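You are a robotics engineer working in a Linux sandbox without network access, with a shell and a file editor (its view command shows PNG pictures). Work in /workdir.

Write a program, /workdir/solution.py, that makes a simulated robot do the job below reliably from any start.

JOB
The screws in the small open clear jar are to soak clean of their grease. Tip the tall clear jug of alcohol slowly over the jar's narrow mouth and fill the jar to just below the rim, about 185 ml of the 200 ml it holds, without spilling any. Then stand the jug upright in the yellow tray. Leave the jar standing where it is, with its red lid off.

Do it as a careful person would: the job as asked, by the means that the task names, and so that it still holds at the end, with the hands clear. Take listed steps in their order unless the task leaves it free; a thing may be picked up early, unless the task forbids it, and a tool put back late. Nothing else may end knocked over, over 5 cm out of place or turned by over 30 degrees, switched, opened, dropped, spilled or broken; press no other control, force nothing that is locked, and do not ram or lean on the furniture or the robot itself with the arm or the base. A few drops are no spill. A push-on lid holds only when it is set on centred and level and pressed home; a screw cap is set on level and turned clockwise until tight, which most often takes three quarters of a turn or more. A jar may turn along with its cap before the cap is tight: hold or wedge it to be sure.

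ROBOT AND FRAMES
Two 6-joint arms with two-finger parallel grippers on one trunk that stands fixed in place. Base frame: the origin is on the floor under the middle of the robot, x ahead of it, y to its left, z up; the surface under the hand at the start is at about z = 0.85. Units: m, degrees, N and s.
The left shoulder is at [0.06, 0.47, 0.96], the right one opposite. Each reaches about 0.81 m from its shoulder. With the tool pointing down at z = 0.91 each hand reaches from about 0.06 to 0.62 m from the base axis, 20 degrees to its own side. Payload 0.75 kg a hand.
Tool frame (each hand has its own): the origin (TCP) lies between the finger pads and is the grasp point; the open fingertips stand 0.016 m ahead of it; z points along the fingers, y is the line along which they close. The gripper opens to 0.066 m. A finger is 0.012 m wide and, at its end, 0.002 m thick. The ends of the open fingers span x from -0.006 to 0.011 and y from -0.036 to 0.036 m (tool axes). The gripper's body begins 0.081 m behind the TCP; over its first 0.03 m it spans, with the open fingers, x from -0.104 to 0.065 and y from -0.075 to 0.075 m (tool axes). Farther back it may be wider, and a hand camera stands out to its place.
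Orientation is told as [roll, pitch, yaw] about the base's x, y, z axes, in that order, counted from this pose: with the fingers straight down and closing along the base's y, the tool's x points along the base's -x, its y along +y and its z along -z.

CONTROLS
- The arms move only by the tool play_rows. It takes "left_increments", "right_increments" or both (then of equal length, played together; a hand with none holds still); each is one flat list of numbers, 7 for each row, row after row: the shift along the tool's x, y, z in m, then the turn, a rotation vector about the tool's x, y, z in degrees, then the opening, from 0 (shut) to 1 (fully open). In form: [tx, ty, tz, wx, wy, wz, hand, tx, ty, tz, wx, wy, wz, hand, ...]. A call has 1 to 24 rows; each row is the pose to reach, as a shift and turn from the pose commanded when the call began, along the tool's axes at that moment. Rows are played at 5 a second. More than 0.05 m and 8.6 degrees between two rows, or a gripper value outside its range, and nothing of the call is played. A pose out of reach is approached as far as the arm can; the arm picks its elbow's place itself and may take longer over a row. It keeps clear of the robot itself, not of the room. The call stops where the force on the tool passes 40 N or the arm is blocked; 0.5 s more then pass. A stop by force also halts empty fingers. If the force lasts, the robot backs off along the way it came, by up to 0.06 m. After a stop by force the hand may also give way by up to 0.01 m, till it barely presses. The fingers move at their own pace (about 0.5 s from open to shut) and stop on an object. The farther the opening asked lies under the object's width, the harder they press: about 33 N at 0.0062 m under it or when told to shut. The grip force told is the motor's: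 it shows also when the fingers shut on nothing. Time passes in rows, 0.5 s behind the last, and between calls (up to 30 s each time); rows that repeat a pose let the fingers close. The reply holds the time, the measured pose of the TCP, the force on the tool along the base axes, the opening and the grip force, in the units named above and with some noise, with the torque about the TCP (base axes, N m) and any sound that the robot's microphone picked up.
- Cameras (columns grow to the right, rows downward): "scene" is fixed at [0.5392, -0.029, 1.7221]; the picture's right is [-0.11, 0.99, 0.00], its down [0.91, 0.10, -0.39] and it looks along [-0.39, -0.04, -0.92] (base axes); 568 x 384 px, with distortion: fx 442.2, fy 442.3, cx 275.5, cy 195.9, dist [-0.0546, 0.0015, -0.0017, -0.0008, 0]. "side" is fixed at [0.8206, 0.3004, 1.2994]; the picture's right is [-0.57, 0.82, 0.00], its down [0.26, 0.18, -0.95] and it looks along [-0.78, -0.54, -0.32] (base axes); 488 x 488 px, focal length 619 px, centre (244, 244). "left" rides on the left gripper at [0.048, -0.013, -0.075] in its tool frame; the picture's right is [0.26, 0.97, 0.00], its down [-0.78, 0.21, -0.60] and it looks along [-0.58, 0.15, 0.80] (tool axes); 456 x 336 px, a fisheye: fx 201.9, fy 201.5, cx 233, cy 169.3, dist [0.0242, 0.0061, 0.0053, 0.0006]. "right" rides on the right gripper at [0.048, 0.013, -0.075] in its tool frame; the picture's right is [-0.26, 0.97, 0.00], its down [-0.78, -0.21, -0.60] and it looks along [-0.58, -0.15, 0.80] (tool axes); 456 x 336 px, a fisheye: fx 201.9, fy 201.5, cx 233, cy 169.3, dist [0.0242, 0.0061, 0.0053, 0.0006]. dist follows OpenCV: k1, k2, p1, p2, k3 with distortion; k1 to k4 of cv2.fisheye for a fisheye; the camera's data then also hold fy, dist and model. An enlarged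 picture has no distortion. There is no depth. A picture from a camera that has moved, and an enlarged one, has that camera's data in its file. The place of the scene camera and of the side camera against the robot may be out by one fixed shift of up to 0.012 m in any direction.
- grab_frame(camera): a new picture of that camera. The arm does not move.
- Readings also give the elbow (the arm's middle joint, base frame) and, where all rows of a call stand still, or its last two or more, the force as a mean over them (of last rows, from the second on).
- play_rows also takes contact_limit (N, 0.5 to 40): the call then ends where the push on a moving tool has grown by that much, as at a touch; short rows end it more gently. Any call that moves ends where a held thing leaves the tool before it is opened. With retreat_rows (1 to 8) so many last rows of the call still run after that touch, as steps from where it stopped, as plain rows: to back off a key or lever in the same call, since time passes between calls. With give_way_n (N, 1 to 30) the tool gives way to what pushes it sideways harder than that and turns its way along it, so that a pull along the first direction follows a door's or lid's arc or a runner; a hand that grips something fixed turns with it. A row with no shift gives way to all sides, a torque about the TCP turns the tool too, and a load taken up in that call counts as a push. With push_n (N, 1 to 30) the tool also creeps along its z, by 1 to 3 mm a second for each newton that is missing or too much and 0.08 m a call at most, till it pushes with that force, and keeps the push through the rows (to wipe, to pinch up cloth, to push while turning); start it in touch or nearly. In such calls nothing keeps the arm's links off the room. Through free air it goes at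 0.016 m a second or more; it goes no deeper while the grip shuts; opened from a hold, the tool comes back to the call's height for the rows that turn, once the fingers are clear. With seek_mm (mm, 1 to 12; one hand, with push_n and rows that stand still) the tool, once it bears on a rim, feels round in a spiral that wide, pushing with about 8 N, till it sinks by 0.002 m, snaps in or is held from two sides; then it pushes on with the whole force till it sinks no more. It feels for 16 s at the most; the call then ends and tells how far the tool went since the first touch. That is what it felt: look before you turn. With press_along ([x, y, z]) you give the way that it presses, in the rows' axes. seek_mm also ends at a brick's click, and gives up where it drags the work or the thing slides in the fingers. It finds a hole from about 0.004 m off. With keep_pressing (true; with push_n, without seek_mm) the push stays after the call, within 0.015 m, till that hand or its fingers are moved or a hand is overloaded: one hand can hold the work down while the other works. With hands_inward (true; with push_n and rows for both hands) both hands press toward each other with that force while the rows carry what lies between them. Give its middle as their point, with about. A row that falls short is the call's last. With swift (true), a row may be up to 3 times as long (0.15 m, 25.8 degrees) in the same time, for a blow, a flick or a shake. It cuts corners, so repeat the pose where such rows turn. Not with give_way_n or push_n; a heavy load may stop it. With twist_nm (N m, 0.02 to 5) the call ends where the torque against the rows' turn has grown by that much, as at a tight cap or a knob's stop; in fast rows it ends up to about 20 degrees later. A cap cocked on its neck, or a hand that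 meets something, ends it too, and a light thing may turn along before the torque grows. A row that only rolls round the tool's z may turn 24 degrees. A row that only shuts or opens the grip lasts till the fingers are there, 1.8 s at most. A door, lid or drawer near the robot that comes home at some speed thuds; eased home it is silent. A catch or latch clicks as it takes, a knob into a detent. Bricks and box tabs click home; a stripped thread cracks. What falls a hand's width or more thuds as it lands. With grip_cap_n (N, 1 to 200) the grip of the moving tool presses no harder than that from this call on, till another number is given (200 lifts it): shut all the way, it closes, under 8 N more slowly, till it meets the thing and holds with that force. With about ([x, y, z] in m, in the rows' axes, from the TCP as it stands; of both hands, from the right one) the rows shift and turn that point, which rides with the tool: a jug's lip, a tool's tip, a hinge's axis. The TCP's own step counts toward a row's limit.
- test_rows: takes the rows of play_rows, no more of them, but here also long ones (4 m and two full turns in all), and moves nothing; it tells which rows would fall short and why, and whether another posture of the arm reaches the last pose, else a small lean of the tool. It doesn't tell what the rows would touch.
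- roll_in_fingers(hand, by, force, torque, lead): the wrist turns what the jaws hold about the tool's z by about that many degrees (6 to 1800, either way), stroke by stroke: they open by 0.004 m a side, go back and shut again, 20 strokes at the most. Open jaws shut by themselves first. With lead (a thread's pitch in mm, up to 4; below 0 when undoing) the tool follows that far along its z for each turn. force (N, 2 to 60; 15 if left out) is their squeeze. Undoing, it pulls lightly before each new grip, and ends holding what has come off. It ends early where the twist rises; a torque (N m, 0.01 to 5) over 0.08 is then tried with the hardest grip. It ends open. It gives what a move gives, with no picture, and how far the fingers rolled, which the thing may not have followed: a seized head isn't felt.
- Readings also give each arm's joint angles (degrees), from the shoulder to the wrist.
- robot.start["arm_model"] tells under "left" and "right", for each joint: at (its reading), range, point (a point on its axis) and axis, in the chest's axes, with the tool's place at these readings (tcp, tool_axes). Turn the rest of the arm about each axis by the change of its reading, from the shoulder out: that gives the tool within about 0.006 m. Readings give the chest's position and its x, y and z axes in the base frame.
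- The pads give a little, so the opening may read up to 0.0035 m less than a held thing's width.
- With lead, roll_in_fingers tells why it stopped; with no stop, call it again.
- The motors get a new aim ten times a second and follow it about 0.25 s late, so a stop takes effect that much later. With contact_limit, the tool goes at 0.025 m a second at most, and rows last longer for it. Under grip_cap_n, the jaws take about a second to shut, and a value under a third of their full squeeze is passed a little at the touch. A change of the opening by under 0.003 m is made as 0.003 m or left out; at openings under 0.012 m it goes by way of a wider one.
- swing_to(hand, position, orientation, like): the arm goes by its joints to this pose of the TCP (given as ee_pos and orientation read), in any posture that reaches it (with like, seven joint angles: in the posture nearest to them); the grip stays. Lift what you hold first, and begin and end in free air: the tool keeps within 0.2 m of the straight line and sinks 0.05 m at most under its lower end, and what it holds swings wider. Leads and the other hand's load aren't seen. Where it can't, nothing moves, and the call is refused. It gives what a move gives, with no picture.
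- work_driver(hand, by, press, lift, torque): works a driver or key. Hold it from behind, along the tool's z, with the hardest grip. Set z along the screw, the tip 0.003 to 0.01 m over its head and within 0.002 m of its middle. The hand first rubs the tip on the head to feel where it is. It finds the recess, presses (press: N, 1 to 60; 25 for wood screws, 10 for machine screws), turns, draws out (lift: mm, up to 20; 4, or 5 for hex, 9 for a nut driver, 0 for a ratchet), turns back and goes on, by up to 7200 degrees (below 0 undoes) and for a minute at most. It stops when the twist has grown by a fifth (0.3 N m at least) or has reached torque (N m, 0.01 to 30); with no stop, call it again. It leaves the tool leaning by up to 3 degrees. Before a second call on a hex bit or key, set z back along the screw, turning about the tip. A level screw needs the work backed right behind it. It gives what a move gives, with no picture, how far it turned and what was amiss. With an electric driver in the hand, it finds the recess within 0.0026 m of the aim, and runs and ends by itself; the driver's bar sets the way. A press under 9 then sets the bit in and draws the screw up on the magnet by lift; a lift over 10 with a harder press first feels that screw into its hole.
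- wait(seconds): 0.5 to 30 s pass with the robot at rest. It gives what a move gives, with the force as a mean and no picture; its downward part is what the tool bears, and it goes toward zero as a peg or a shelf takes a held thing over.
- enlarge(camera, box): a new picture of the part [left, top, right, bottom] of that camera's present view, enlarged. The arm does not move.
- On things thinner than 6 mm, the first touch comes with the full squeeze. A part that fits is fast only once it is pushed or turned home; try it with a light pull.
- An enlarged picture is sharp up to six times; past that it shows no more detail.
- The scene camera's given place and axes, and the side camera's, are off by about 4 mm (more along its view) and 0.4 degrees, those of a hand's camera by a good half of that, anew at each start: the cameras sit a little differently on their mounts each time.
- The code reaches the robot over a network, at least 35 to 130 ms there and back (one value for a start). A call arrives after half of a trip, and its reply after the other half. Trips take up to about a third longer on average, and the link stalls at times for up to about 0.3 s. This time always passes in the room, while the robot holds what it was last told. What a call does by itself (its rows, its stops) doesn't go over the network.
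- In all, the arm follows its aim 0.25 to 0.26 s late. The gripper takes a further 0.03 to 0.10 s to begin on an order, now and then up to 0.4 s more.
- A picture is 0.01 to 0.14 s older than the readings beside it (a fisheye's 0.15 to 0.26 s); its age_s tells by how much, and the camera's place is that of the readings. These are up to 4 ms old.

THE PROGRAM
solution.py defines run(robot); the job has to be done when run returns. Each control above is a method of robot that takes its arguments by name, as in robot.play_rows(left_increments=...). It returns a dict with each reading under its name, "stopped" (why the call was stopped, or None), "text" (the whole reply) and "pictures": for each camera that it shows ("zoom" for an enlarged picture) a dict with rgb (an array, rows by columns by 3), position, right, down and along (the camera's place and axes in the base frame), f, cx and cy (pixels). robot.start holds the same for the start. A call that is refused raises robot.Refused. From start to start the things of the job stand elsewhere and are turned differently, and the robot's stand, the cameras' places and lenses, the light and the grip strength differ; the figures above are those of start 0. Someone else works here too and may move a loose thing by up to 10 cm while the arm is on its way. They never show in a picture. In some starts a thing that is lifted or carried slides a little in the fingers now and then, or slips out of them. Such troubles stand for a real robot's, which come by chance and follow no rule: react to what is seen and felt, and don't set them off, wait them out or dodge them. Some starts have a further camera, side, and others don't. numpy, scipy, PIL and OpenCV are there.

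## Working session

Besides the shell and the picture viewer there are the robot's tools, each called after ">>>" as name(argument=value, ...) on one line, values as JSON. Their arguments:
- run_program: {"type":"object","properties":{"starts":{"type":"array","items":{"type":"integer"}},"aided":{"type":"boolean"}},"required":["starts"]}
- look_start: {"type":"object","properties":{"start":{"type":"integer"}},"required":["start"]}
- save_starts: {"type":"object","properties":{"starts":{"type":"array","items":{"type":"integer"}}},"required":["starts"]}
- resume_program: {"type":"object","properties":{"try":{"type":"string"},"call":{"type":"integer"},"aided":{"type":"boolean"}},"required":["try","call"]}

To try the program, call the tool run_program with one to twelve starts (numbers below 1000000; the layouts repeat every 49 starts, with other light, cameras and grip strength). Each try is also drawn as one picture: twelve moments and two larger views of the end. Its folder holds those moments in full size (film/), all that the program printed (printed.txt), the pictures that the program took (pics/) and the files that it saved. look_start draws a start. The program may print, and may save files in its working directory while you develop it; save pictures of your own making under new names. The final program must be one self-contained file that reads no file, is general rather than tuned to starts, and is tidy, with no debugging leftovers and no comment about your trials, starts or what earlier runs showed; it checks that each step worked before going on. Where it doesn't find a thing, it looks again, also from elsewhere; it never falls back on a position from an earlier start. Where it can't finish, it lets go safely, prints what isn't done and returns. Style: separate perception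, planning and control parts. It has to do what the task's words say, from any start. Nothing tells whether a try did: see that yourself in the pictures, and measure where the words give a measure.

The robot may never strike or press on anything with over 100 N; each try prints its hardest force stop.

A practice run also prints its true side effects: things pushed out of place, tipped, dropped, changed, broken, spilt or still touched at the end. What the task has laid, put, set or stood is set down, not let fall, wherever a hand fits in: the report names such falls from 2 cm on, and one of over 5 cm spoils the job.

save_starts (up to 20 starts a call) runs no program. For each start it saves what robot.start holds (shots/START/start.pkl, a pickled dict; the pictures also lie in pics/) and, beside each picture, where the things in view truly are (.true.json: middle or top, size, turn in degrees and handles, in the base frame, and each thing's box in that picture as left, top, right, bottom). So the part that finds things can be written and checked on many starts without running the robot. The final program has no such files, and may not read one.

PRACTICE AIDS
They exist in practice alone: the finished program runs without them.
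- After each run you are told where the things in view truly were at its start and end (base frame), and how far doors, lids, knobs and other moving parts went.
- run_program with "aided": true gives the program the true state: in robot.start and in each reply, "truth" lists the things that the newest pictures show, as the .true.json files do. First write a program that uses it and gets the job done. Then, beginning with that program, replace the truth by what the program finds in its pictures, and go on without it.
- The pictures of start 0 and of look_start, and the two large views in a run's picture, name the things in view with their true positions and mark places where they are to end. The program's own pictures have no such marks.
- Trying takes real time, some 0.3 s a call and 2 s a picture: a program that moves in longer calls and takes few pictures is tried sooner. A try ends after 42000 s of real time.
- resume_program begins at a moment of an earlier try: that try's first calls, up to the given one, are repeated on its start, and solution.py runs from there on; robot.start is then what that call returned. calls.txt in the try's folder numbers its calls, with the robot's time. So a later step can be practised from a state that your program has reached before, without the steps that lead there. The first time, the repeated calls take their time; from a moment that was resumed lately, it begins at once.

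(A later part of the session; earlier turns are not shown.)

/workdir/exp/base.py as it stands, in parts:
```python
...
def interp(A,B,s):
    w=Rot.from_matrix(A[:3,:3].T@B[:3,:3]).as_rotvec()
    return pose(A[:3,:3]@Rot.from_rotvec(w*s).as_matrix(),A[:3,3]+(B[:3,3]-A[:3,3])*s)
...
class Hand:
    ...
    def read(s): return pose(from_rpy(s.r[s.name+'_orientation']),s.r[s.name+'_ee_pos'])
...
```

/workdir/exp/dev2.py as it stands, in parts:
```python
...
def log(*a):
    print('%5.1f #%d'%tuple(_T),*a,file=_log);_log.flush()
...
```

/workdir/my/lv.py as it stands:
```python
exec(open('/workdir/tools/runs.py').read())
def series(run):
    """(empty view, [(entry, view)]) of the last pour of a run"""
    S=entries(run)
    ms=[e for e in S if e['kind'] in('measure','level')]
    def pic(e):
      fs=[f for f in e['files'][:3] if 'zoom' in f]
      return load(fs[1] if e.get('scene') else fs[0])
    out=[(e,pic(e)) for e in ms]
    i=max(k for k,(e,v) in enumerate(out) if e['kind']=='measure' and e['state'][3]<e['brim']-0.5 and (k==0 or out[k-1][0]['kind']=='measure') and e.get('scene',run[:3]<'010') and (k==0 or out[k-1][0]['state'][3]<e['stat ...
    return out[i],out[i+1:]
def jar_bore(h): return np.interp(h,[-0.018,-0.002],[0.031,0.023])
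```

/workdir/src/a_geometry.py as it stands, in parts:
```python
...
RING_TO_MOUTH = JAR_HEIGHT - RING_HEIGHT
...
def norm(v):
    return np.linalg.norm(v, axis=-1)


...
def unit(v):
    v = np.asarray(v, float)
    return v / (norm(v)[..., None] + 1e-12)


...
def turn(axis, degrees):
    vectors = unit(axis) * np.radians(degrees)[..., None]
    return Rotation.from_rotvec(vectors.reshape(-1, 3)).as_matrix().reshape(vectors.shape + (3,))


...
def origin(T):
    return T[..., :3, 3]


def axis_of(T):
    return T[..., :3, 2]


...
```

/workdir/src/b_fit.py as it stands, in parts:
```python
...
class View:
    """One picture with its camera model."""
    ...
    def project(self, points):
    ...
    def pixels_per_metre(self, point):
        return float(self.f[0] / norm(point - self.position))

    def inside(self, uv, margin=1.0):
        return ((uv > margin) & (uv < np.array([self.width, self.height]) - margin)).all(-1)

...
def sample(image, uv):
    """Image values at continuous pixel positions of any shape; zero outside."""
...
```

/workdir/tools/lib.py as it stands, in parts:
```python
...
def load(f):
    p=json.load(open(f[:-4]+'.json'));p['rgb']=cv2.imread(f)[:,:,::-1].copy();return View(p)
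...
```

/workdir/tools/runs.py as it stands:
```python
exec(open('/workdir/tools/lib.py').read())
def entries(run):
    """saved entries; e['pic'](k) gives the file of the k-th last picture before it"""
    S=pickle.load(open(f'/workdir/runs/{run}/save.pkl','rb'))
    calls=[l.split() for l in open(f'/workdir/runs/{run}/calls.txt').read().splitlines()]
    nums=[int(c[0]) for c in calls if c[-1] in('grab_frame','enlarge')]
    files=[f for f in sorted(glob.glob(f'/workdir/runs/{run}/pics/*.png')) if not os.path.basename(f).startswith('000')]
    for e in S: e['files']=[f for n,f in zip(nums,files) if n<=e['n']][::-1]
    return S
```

View /workdir/my/a.png

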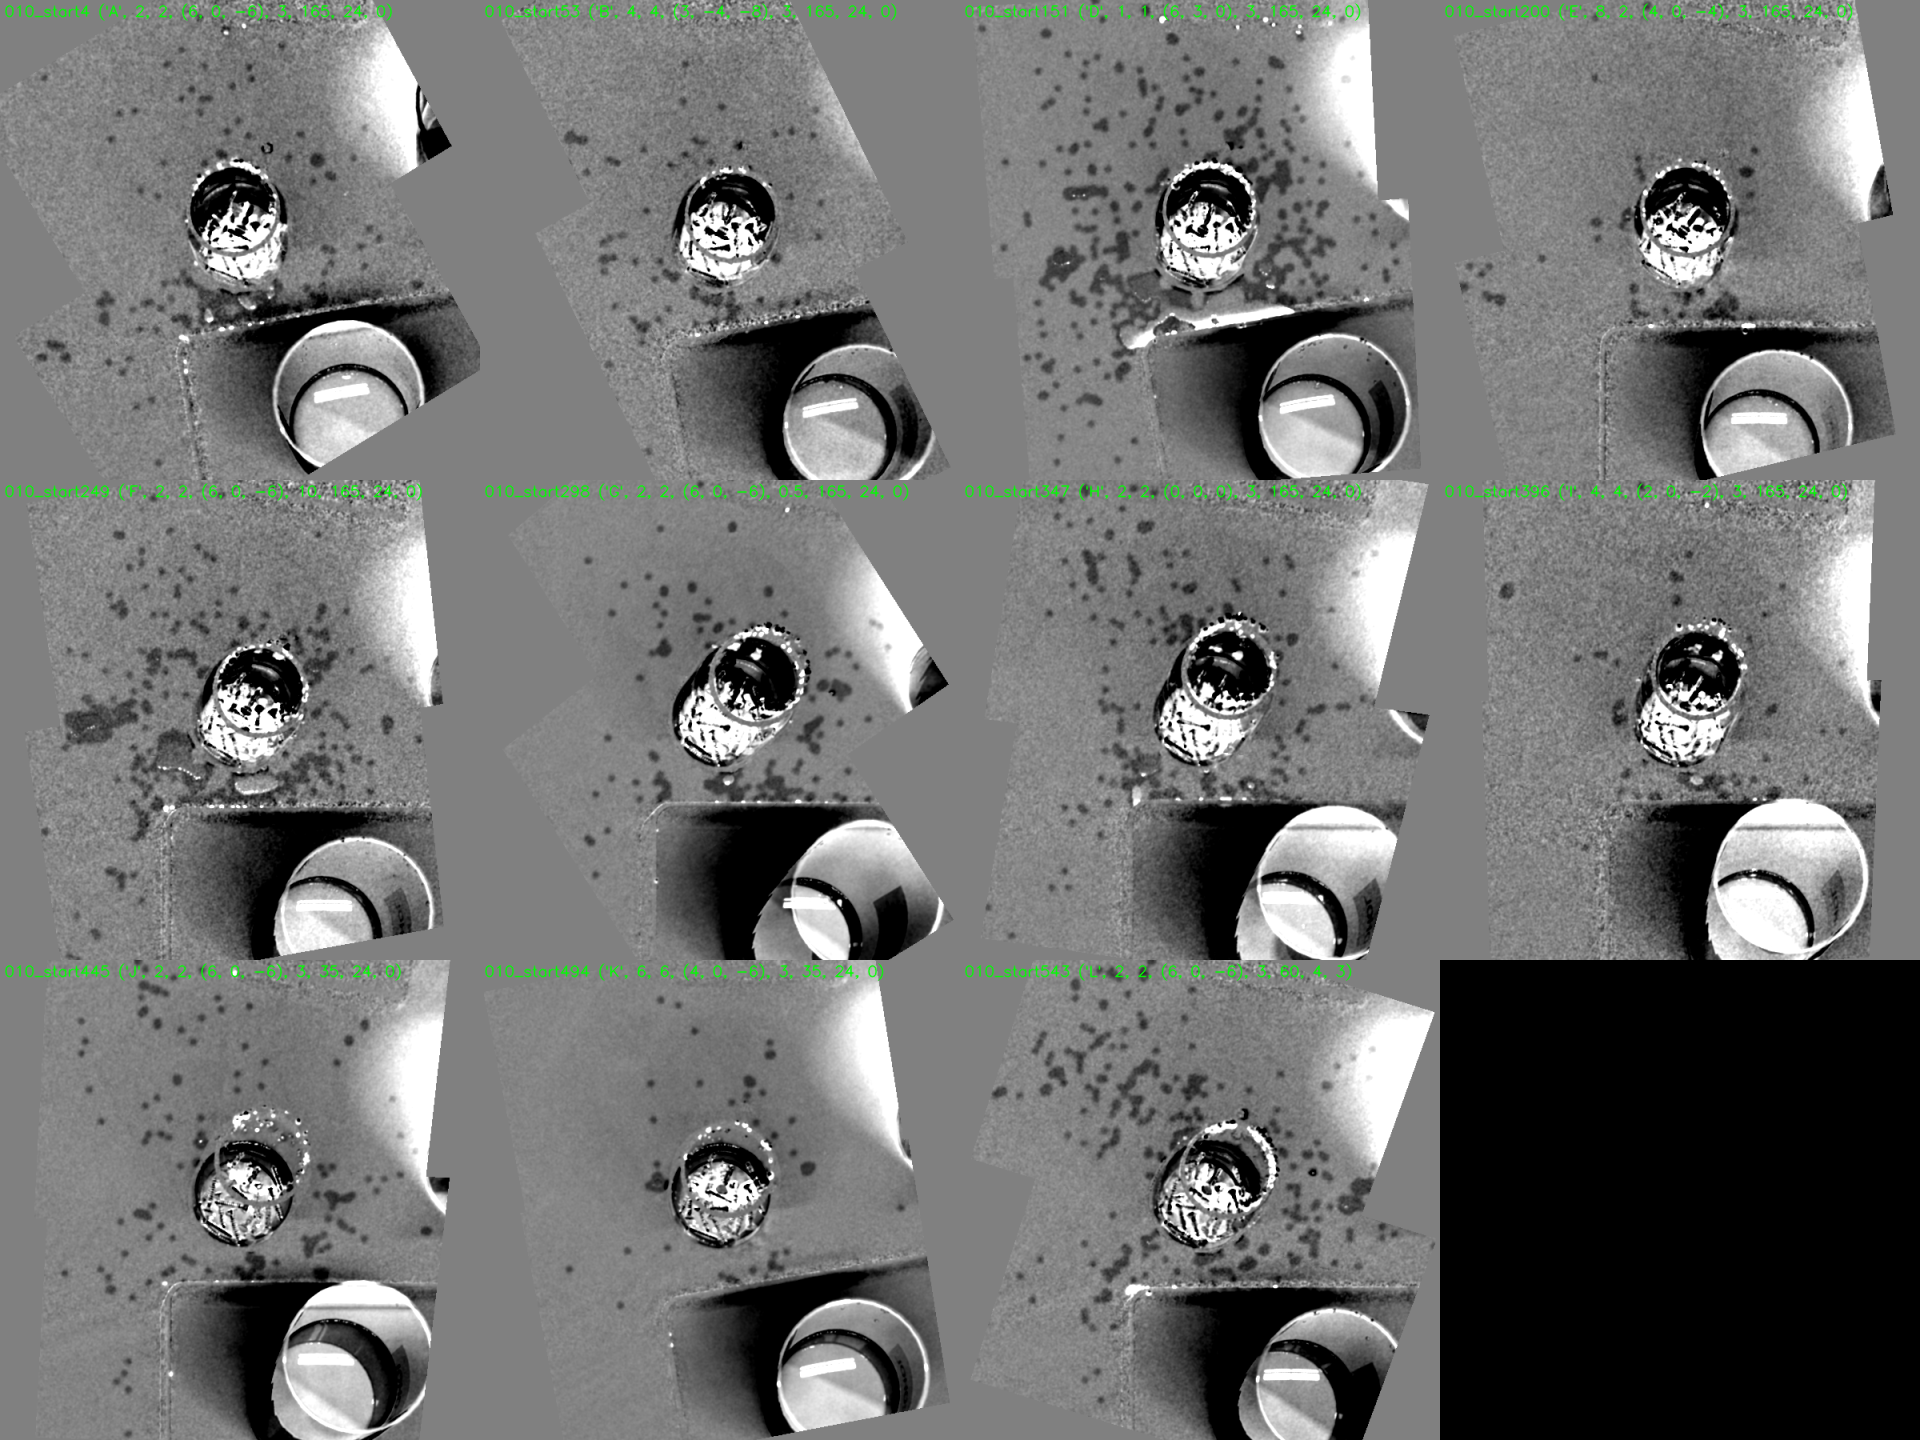

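```bash
cd /workdir; cat > my/lv2.py <<'E'
exec(open('/workdir/my/lv.py').read())
JAR_ML=200.0
LEVELS=np.arange(-0.063,RING_TO_MOUTH+1e-4,0.0005)
def jar_volume(level):
    filled=np.cumsum(jar_bore(LEVELS)**2)
    return np.interp(level,LEVELS,JAR_ML*filled/filled[-1])
def unwrapped(view,ring,H,ang):
    up=axis_of(ring);away=unit(np.cross(up,np.cross(origin(ring)-view.position,up)))
    P=origin(ring)+H[:,None,None]*up+jar_bore(H)[:,None,None]*(turn(up,ang)@away)
    return np.log(sample(cv2.GaussianBlur(view.rgb,(0,0),0.8),view.project(P))+20)
H=np.arange(-0.066,0.022,0.0005)
def parts(empty,now,ring):
    out=[]
    for mid in (0,180):
        A,B=[unwrapped(v,ring,H,mid+np.linspace(-75,75,76)) for v in (empty,now)]
        k=np.ones((3,3),np.uint8)
        d=np.maximum(np.maximum(B-cv2.dilate(A,k),cv2.erode(A,k)-B),0)
        c=np.tanh(norm(d)/0.08)
        ga,gb=[norm(np.roll(X,1,0)-np.roll(X,-1,0)) for X in (A,B)]
        g=np.tanh(np.maximum(gb-cv2.dilate(ga,k),0)/0.08)
        warm=lambda X:norm(X-X.mean(-1,keepdims=True))
        grey=np.tanh((warm(A)-warm(B))/0.06)
        out.append((c,g,grey))
    return out
E
cat > my/w4.py <<'E'
exec(open('/workdir/my/lv2.py').read())
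D=[]
for run in ['008_start0','008_start2','008_start3','009_start0','009_start12','009_start20','009_start3','009_start4']+['010_start%d'%s for s in (4,53,151,200,249,298,347,396,445,494,543)]:
    try: (e0,v0),rest=series(run)
    except Exception as x: print(run,x);continue
    D.append((run,e0,v0,[(e,v) for e,v in rest if e['kind']=='measure' or not run.endswith('543')]))
    print(run,len(D[-1][3]),end='; ')
for d in D:
    for e in [d[1]]+[e for e,v in d[3]]: e.pop('files')
pickle.dump([(r,e0,v0.__dict__,[(e,v.__dict__) for e,v in rest]) for r,e0,v0,rest in D],open('my/levels.pkl','wb'))
E
python my/w4.py; cat > my/w5.py <<'E'
exec(open('/workdir/my/lv2.py').read())
def V(d): v=View.__new__(View);v.__dict__=d;return v
D=[(r,e0,V(v0),[(e,V(v)) for e,v in rest]) for r,e0,v0,rest in pickle.load(open('my/levels.pkl','rb'))]
def step(p,n): 
    k=np.concatenate([-np.linspace(0.3,1,n),[0],np.linspace(1,0.3,n)]);return np.convolve(np.pad(p,n,'edge'),k/np.abs(k).sum()*2,'valid')
cols=[]
for run,e0,v0,rest in D:
    blocks=[[] for _ in range(4)]
    for e,v in rest:
        (c,g,grey),(c2,g2,grey2)=parts(v0,v,e0['ring'])
        for b,p in zip(blocks,(step(c.mean(1),8)*1.5,step(grey.mean(1),8)*1.5,g.mean(1)*1.3,g2.mean(1)*1.3)): b.append(p[::-1])
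    im=np.vstack([np.pad(np.array(b).T,((0,3),(0,1)),constant_values=1) for b in blocks])
    cols.append(np.repeat(np.repeat(im,9,1),2,0))
im=np.clip(np.hstack(cols)*255,0,255).astype(np.uint8);print(im.shape)
cv2.imwrite('my/a.png',cv2.applyColorMap(im,cv2.COLORMAP_INFERNO))
E
python my/w5.py
```

```text
008_start0 14; 008_start2 10; 008_start3 8; 009_start0 17; 009_start12 17; 009_start20 17; 009_start3 16; 009_start4 15; 010_start4 4; 010_start53 3; 010_start151 6; 010_start200 3; 010_start249 4; 010_start298 4; 010_start347 4; 010_start396 3; 010_start445 3; 010_start494 2; 010_start543 7; (1432, 1584)
```

View /workdir/my/a.png

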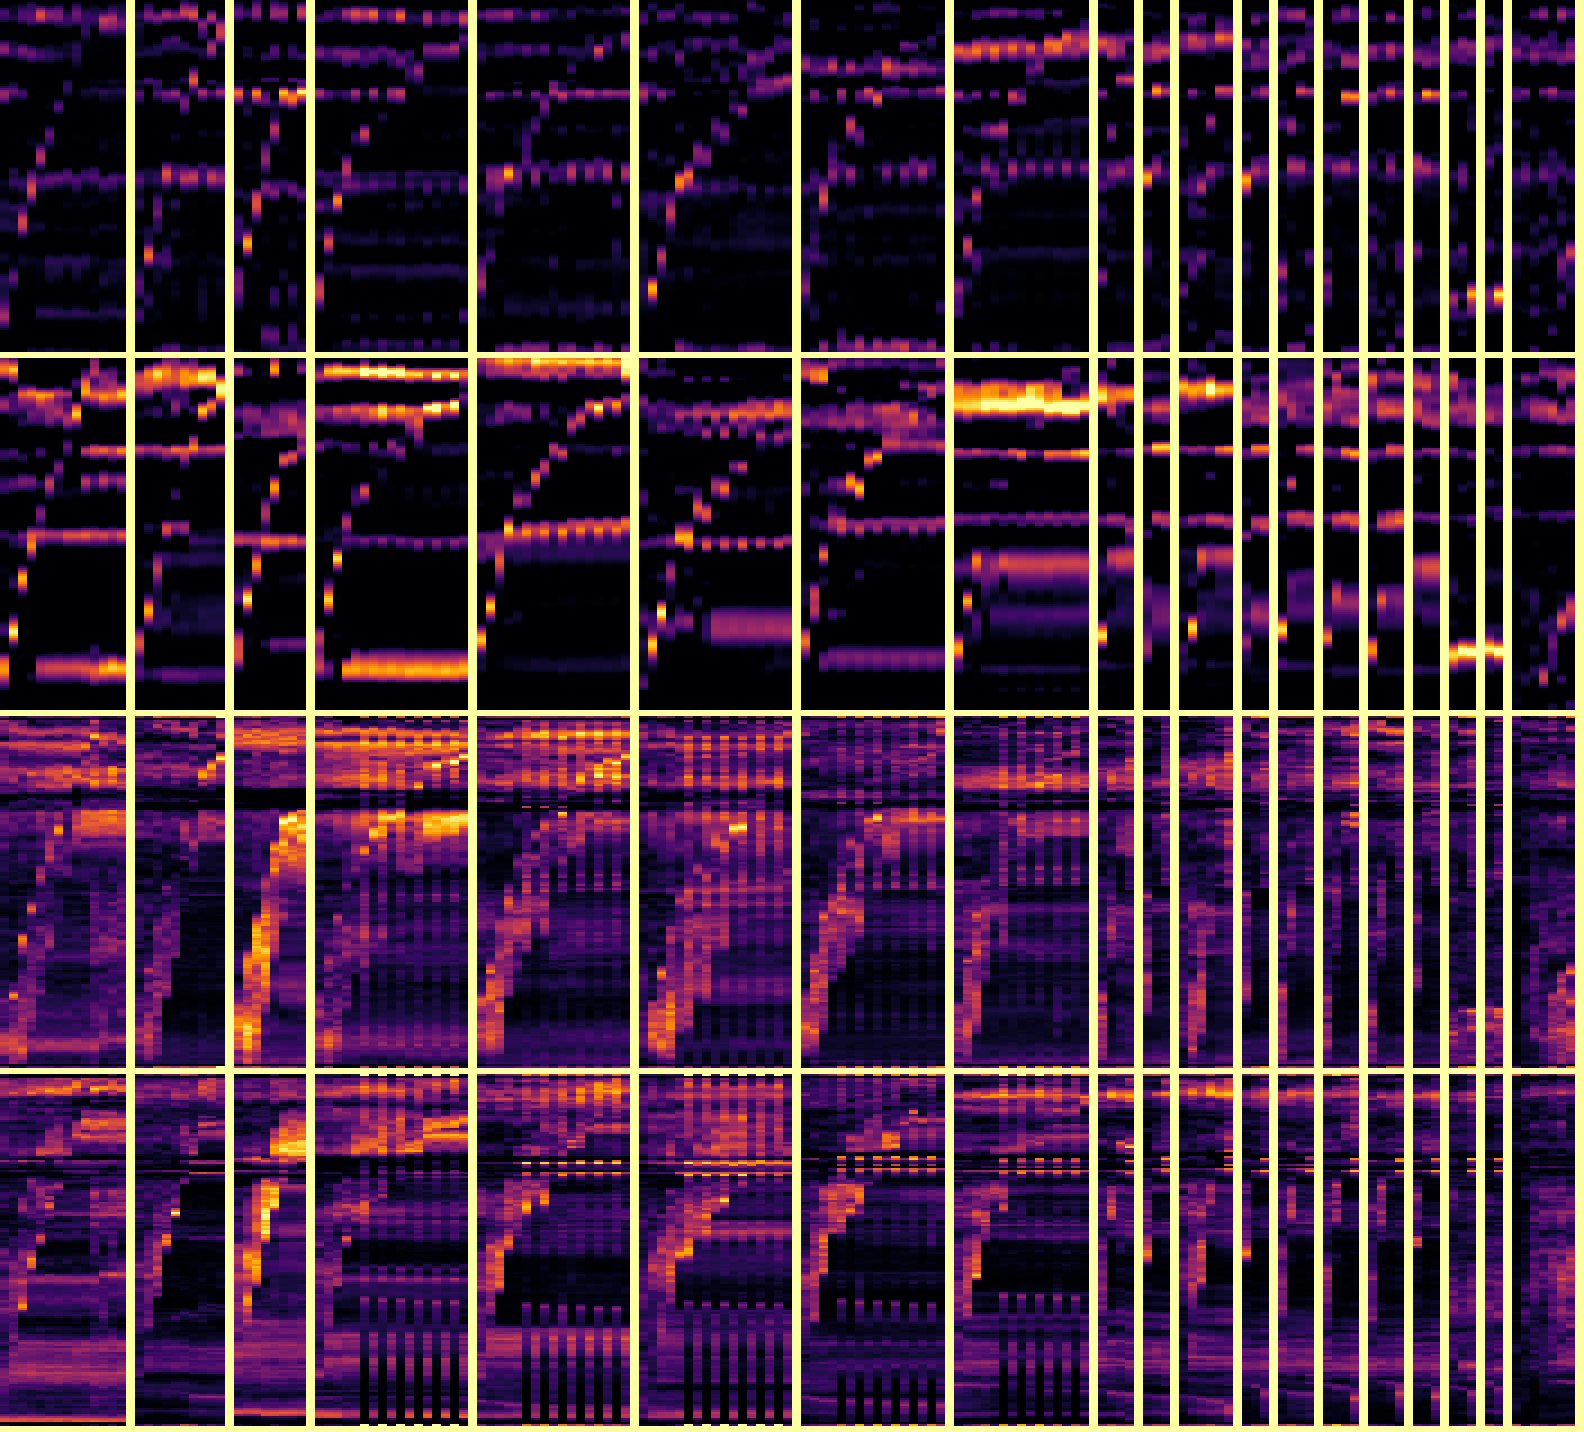

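```bash
cd /workdir; cat > my/lv3.py <<'E'
exec(open('/workdir/my/lv.py').read())
JAR_ML=200.0
LEVELS=np.arange(-0.063,RING_TO_MOUTH+1e-4,0.0005)
def jar_volume(level):
    filled=np.cumsum(jar_bore(LEVELS)**2)
    return np.interp(level,LEVELS,JAR_ML*filled/filled[-1])
def V(d): v=View.__new__(View);v.__dict__=d;return v
D=[(r,e0,V(v0),[(e,V(v)) for e,v in rest]) for r,e0,v0,rest in pickle.load(open('my/levels.pkl','rb'))]
def rect(v,ring,k=2,x=0.036,lo=-0.075,hi=0.026):
    up=axis_of(ring);side=unit(np.cross(up,v.position-origin(ring)))
    xs=np.arange(-x,x,0.001/k);zs=np.arange(hi,lo,-0.001/k)
    P=origin(ring)+zs[:,None,None]*up+xs[None,:,None]*side
    uv=v.project(P)
    return sample(cv2.GaussianBlur(v.rgb,(0,0),0.35*v.pixels_per_metre(origin(ring))/1000),uv),v.inside(uv),P
def feats(v0,v,ring):
    (A,ia,P),(B,ib,_)=rect(v0,ring),rect(v,ring)
    A,B=np.log(A+20),np.log(B+20)
    k=np.ones((3,3),np.uint8)
    d=np.maximum(np.maximum(B-cv2.dilate(A,k),cv2.erode(A,k)-B),0)
    c=np.tanh(norm(d)/0.05)
    warm=lambda X:norm(X-X.mean(-1,keepdims=True))
    grey=np.tanh((warm(A)-warm(B))/0.06)
    g=lambda X:norm(np.roll(X,1,0)-np.roll(X,-1,0))
    tex=np.tanh(np.maximum(g(B)-cv2.dilate(g(A),k),0)/0.05)
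    return np.exp(B)-20,c,grey,tex,warm(B),ia&ib
E
cat > my/w6.py <<'E'
exec(open('/workdir/my/lv3.py').read())
rows=[]
sel={'008_start0':[1,2,3],'008_start3':[1,2,7],'009_start0':[1,2,16],'009_start12':[1,2,16],'009_start20':[2,3,16],'009_start3':[1,2,15],'009_start4':[1,2,14],'010_start53':[0,1,2],'010_start396':[0,1,2]}
for run,e0,v0,rest in D:
    if run not in sel: continue
    row=[]
    for i in sel[run]:
        e,v=rest[i]
        B,c,grey,tex,w,ok=feats(v0,v,e0['ring'])
        G=lambda x:np.repeat(np.clip(x*255,0,255)[...,None],3,2)
        row+=[np.clip(B[:,:,::-1]*170/np.percentile(v.rgb,80),0,255),G(c),G(grey*.5+.5),G(tex)]
    rows.append(np.hstack(row))
cv2.imwrite('my/a.png',np.vstack(rows).astype(np.uint8))
E
python my/w6.py
```

```text
(no output)
```

View /workdir/my/a.png

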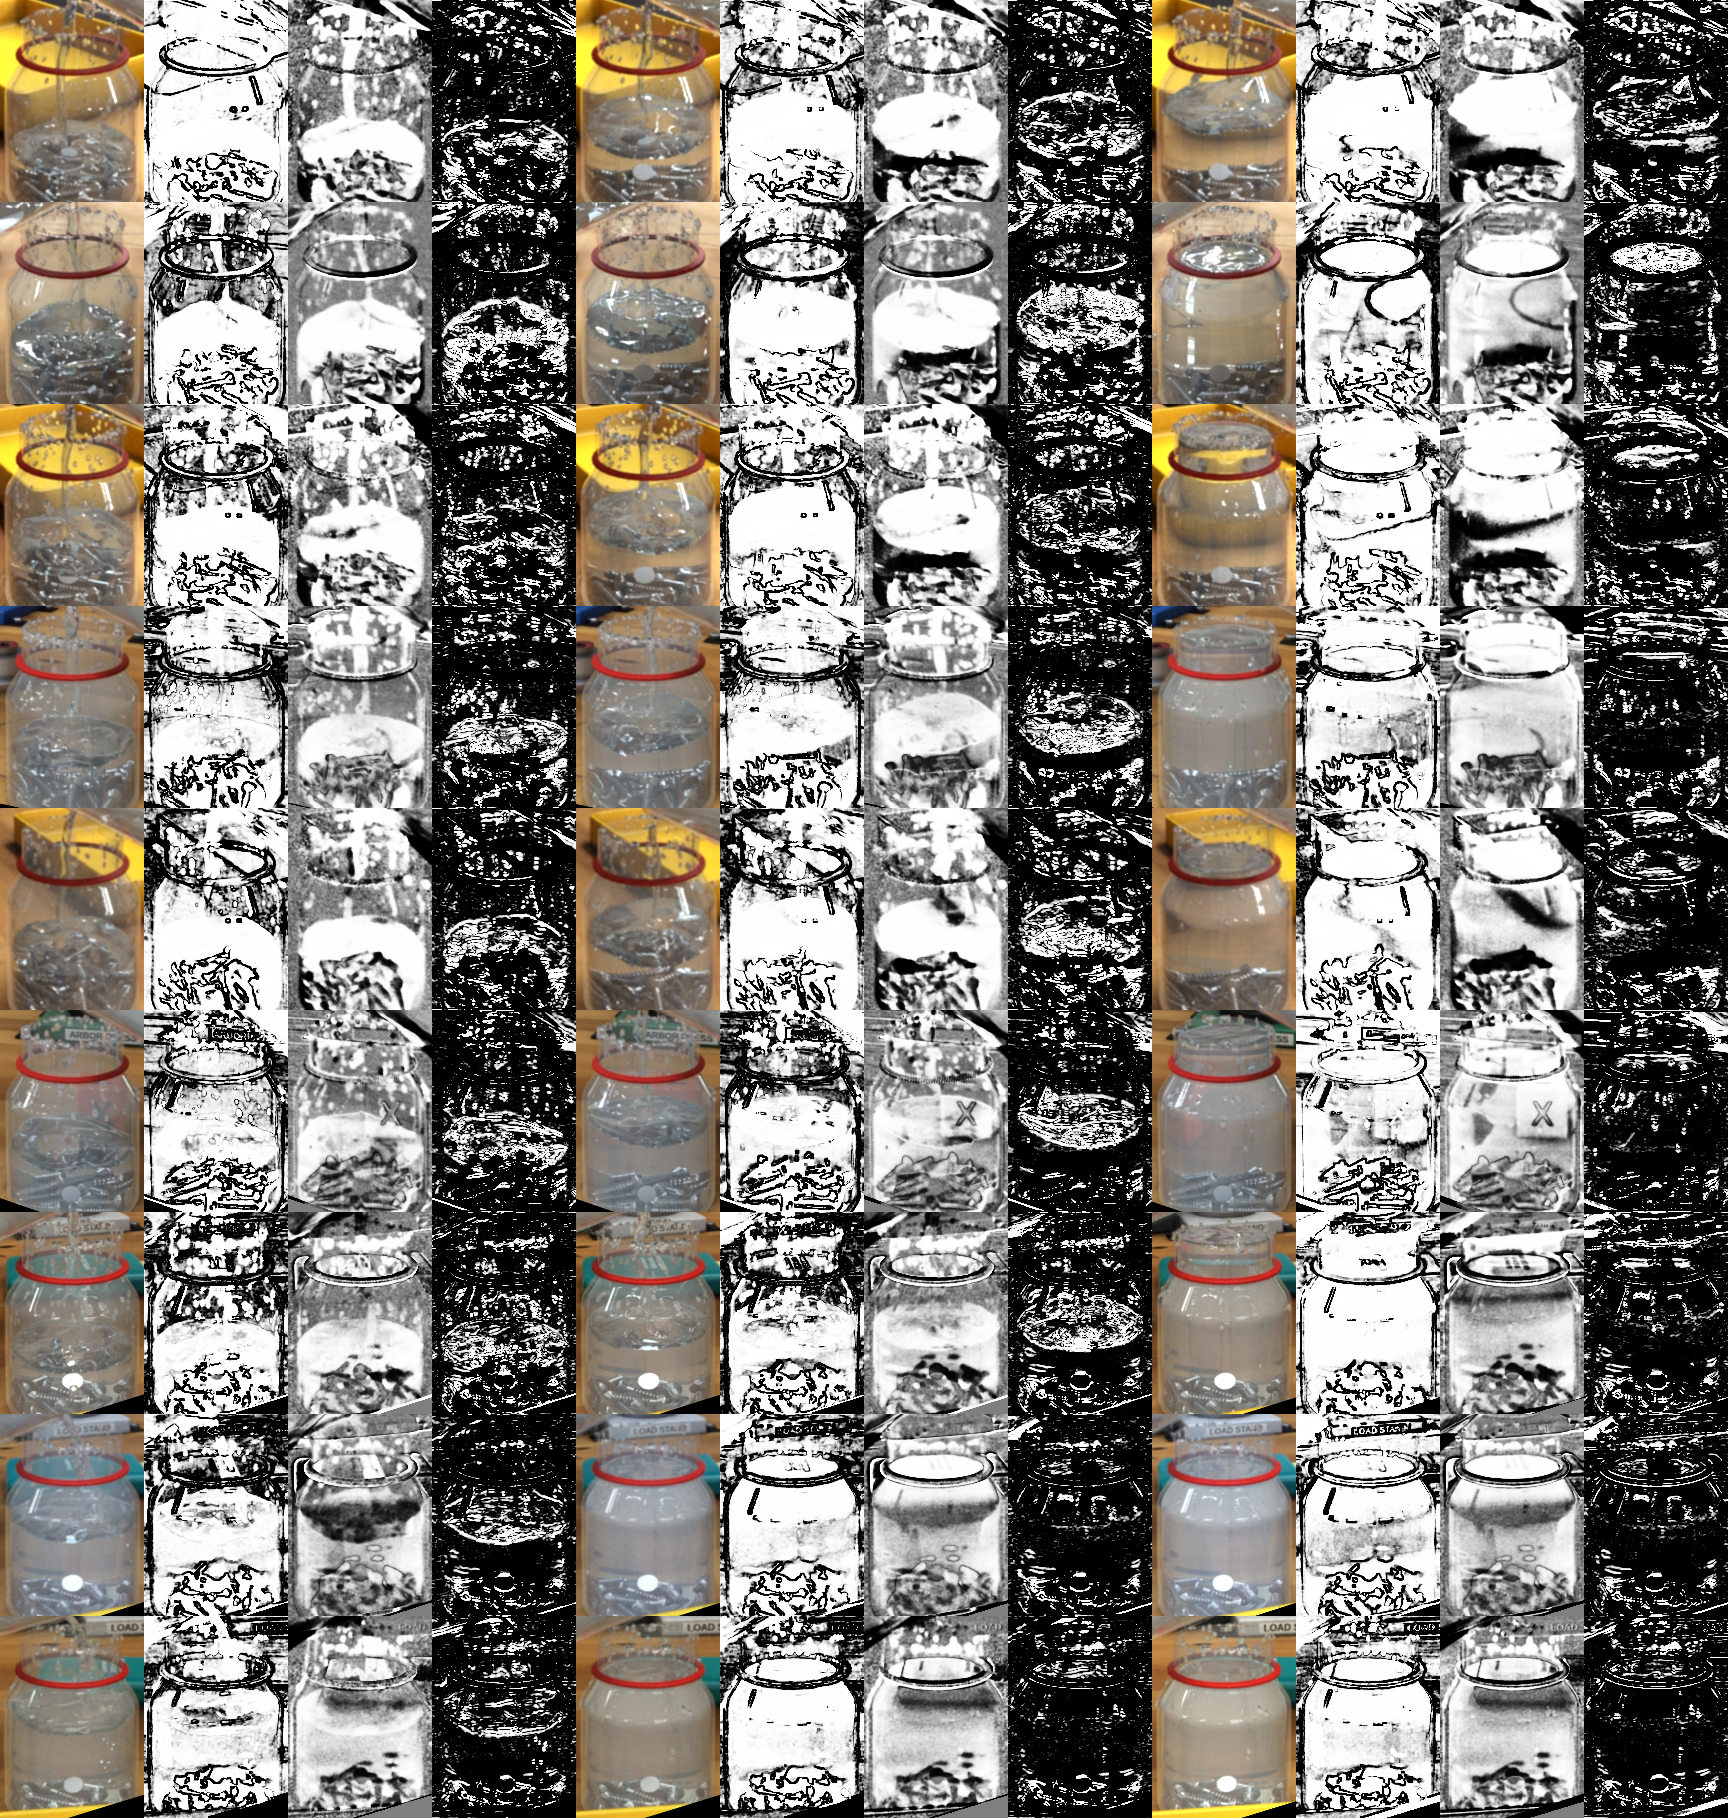

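```bash
cd /workdir; cat > my/w7.py <<'E'
exec(open('/workdir/my/lv3.py').read())
cells=[]
sel={'009_start0':[5,9,13],'009_start12':[5,9,13],'009_start20':[6,9,13],'009_start3':[4,8,12],'009_start4':[3,7,11],'010_start53':[1],'010_start396':[1],'010_start4':[2],'010_start151':[4],'010_start200':[1],'010_start249':[2],'010_start298':[2],'010_start347':[2],'010_start445':[1],'010_start494':[0]}
for run,e0,v0,rest in D:
    for i in sel.get(run,[]):
        if rest[i+1][0]['t']-rest[i][0]['t']>0.5 and run<'010': i+=1
        (e,v),(e2,v2)=rest[i],rest[i+1]
        (A,ia,P),(B,ib,_)=rect(v,e0['ring'],k=3,lo=-0.065),rect(v2,e0['ring'],k=3,lo=-0.065)
        A,B=np.log(A+20),np.log(B+20);k=np.ones((3,3),np.uint8)
        hp=lambda X:X-cv2.GaussianBlur(X,(0,0),20)
        d0=np.median((B-A)[ia&ib],0);A=A+d0
        d=np.maximum(np.maximum(B-cv2.dilate(A,k),cv2.erode(A,k)-B),0)*(ia&ib)[...,None]
        G=lambda x:np.repeat(np.clip(x*255,0,255)[...,None],3,2)
        im=np.hstack([np.clip((np.exp(B)-20)[:,:,::-1]*170/np.percentile(v.rgb,80),0,255),G(np.tanh(norm(d)/0.05))]).astype(np.uint8).copy()
        cv2.putText(im,'%s dt %.1f'%(run,e2['t']-e['t']),(2,265),0,0.45,(0,255,0));cells.append(im)
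cells=cells[:24]
cv2.imwrite('my/a.png',np.vstack([np.hstack(cells[i:i+4]) for i in range(0,24,4)]))
E
python my/w7.py
```

```text
(no output)
```

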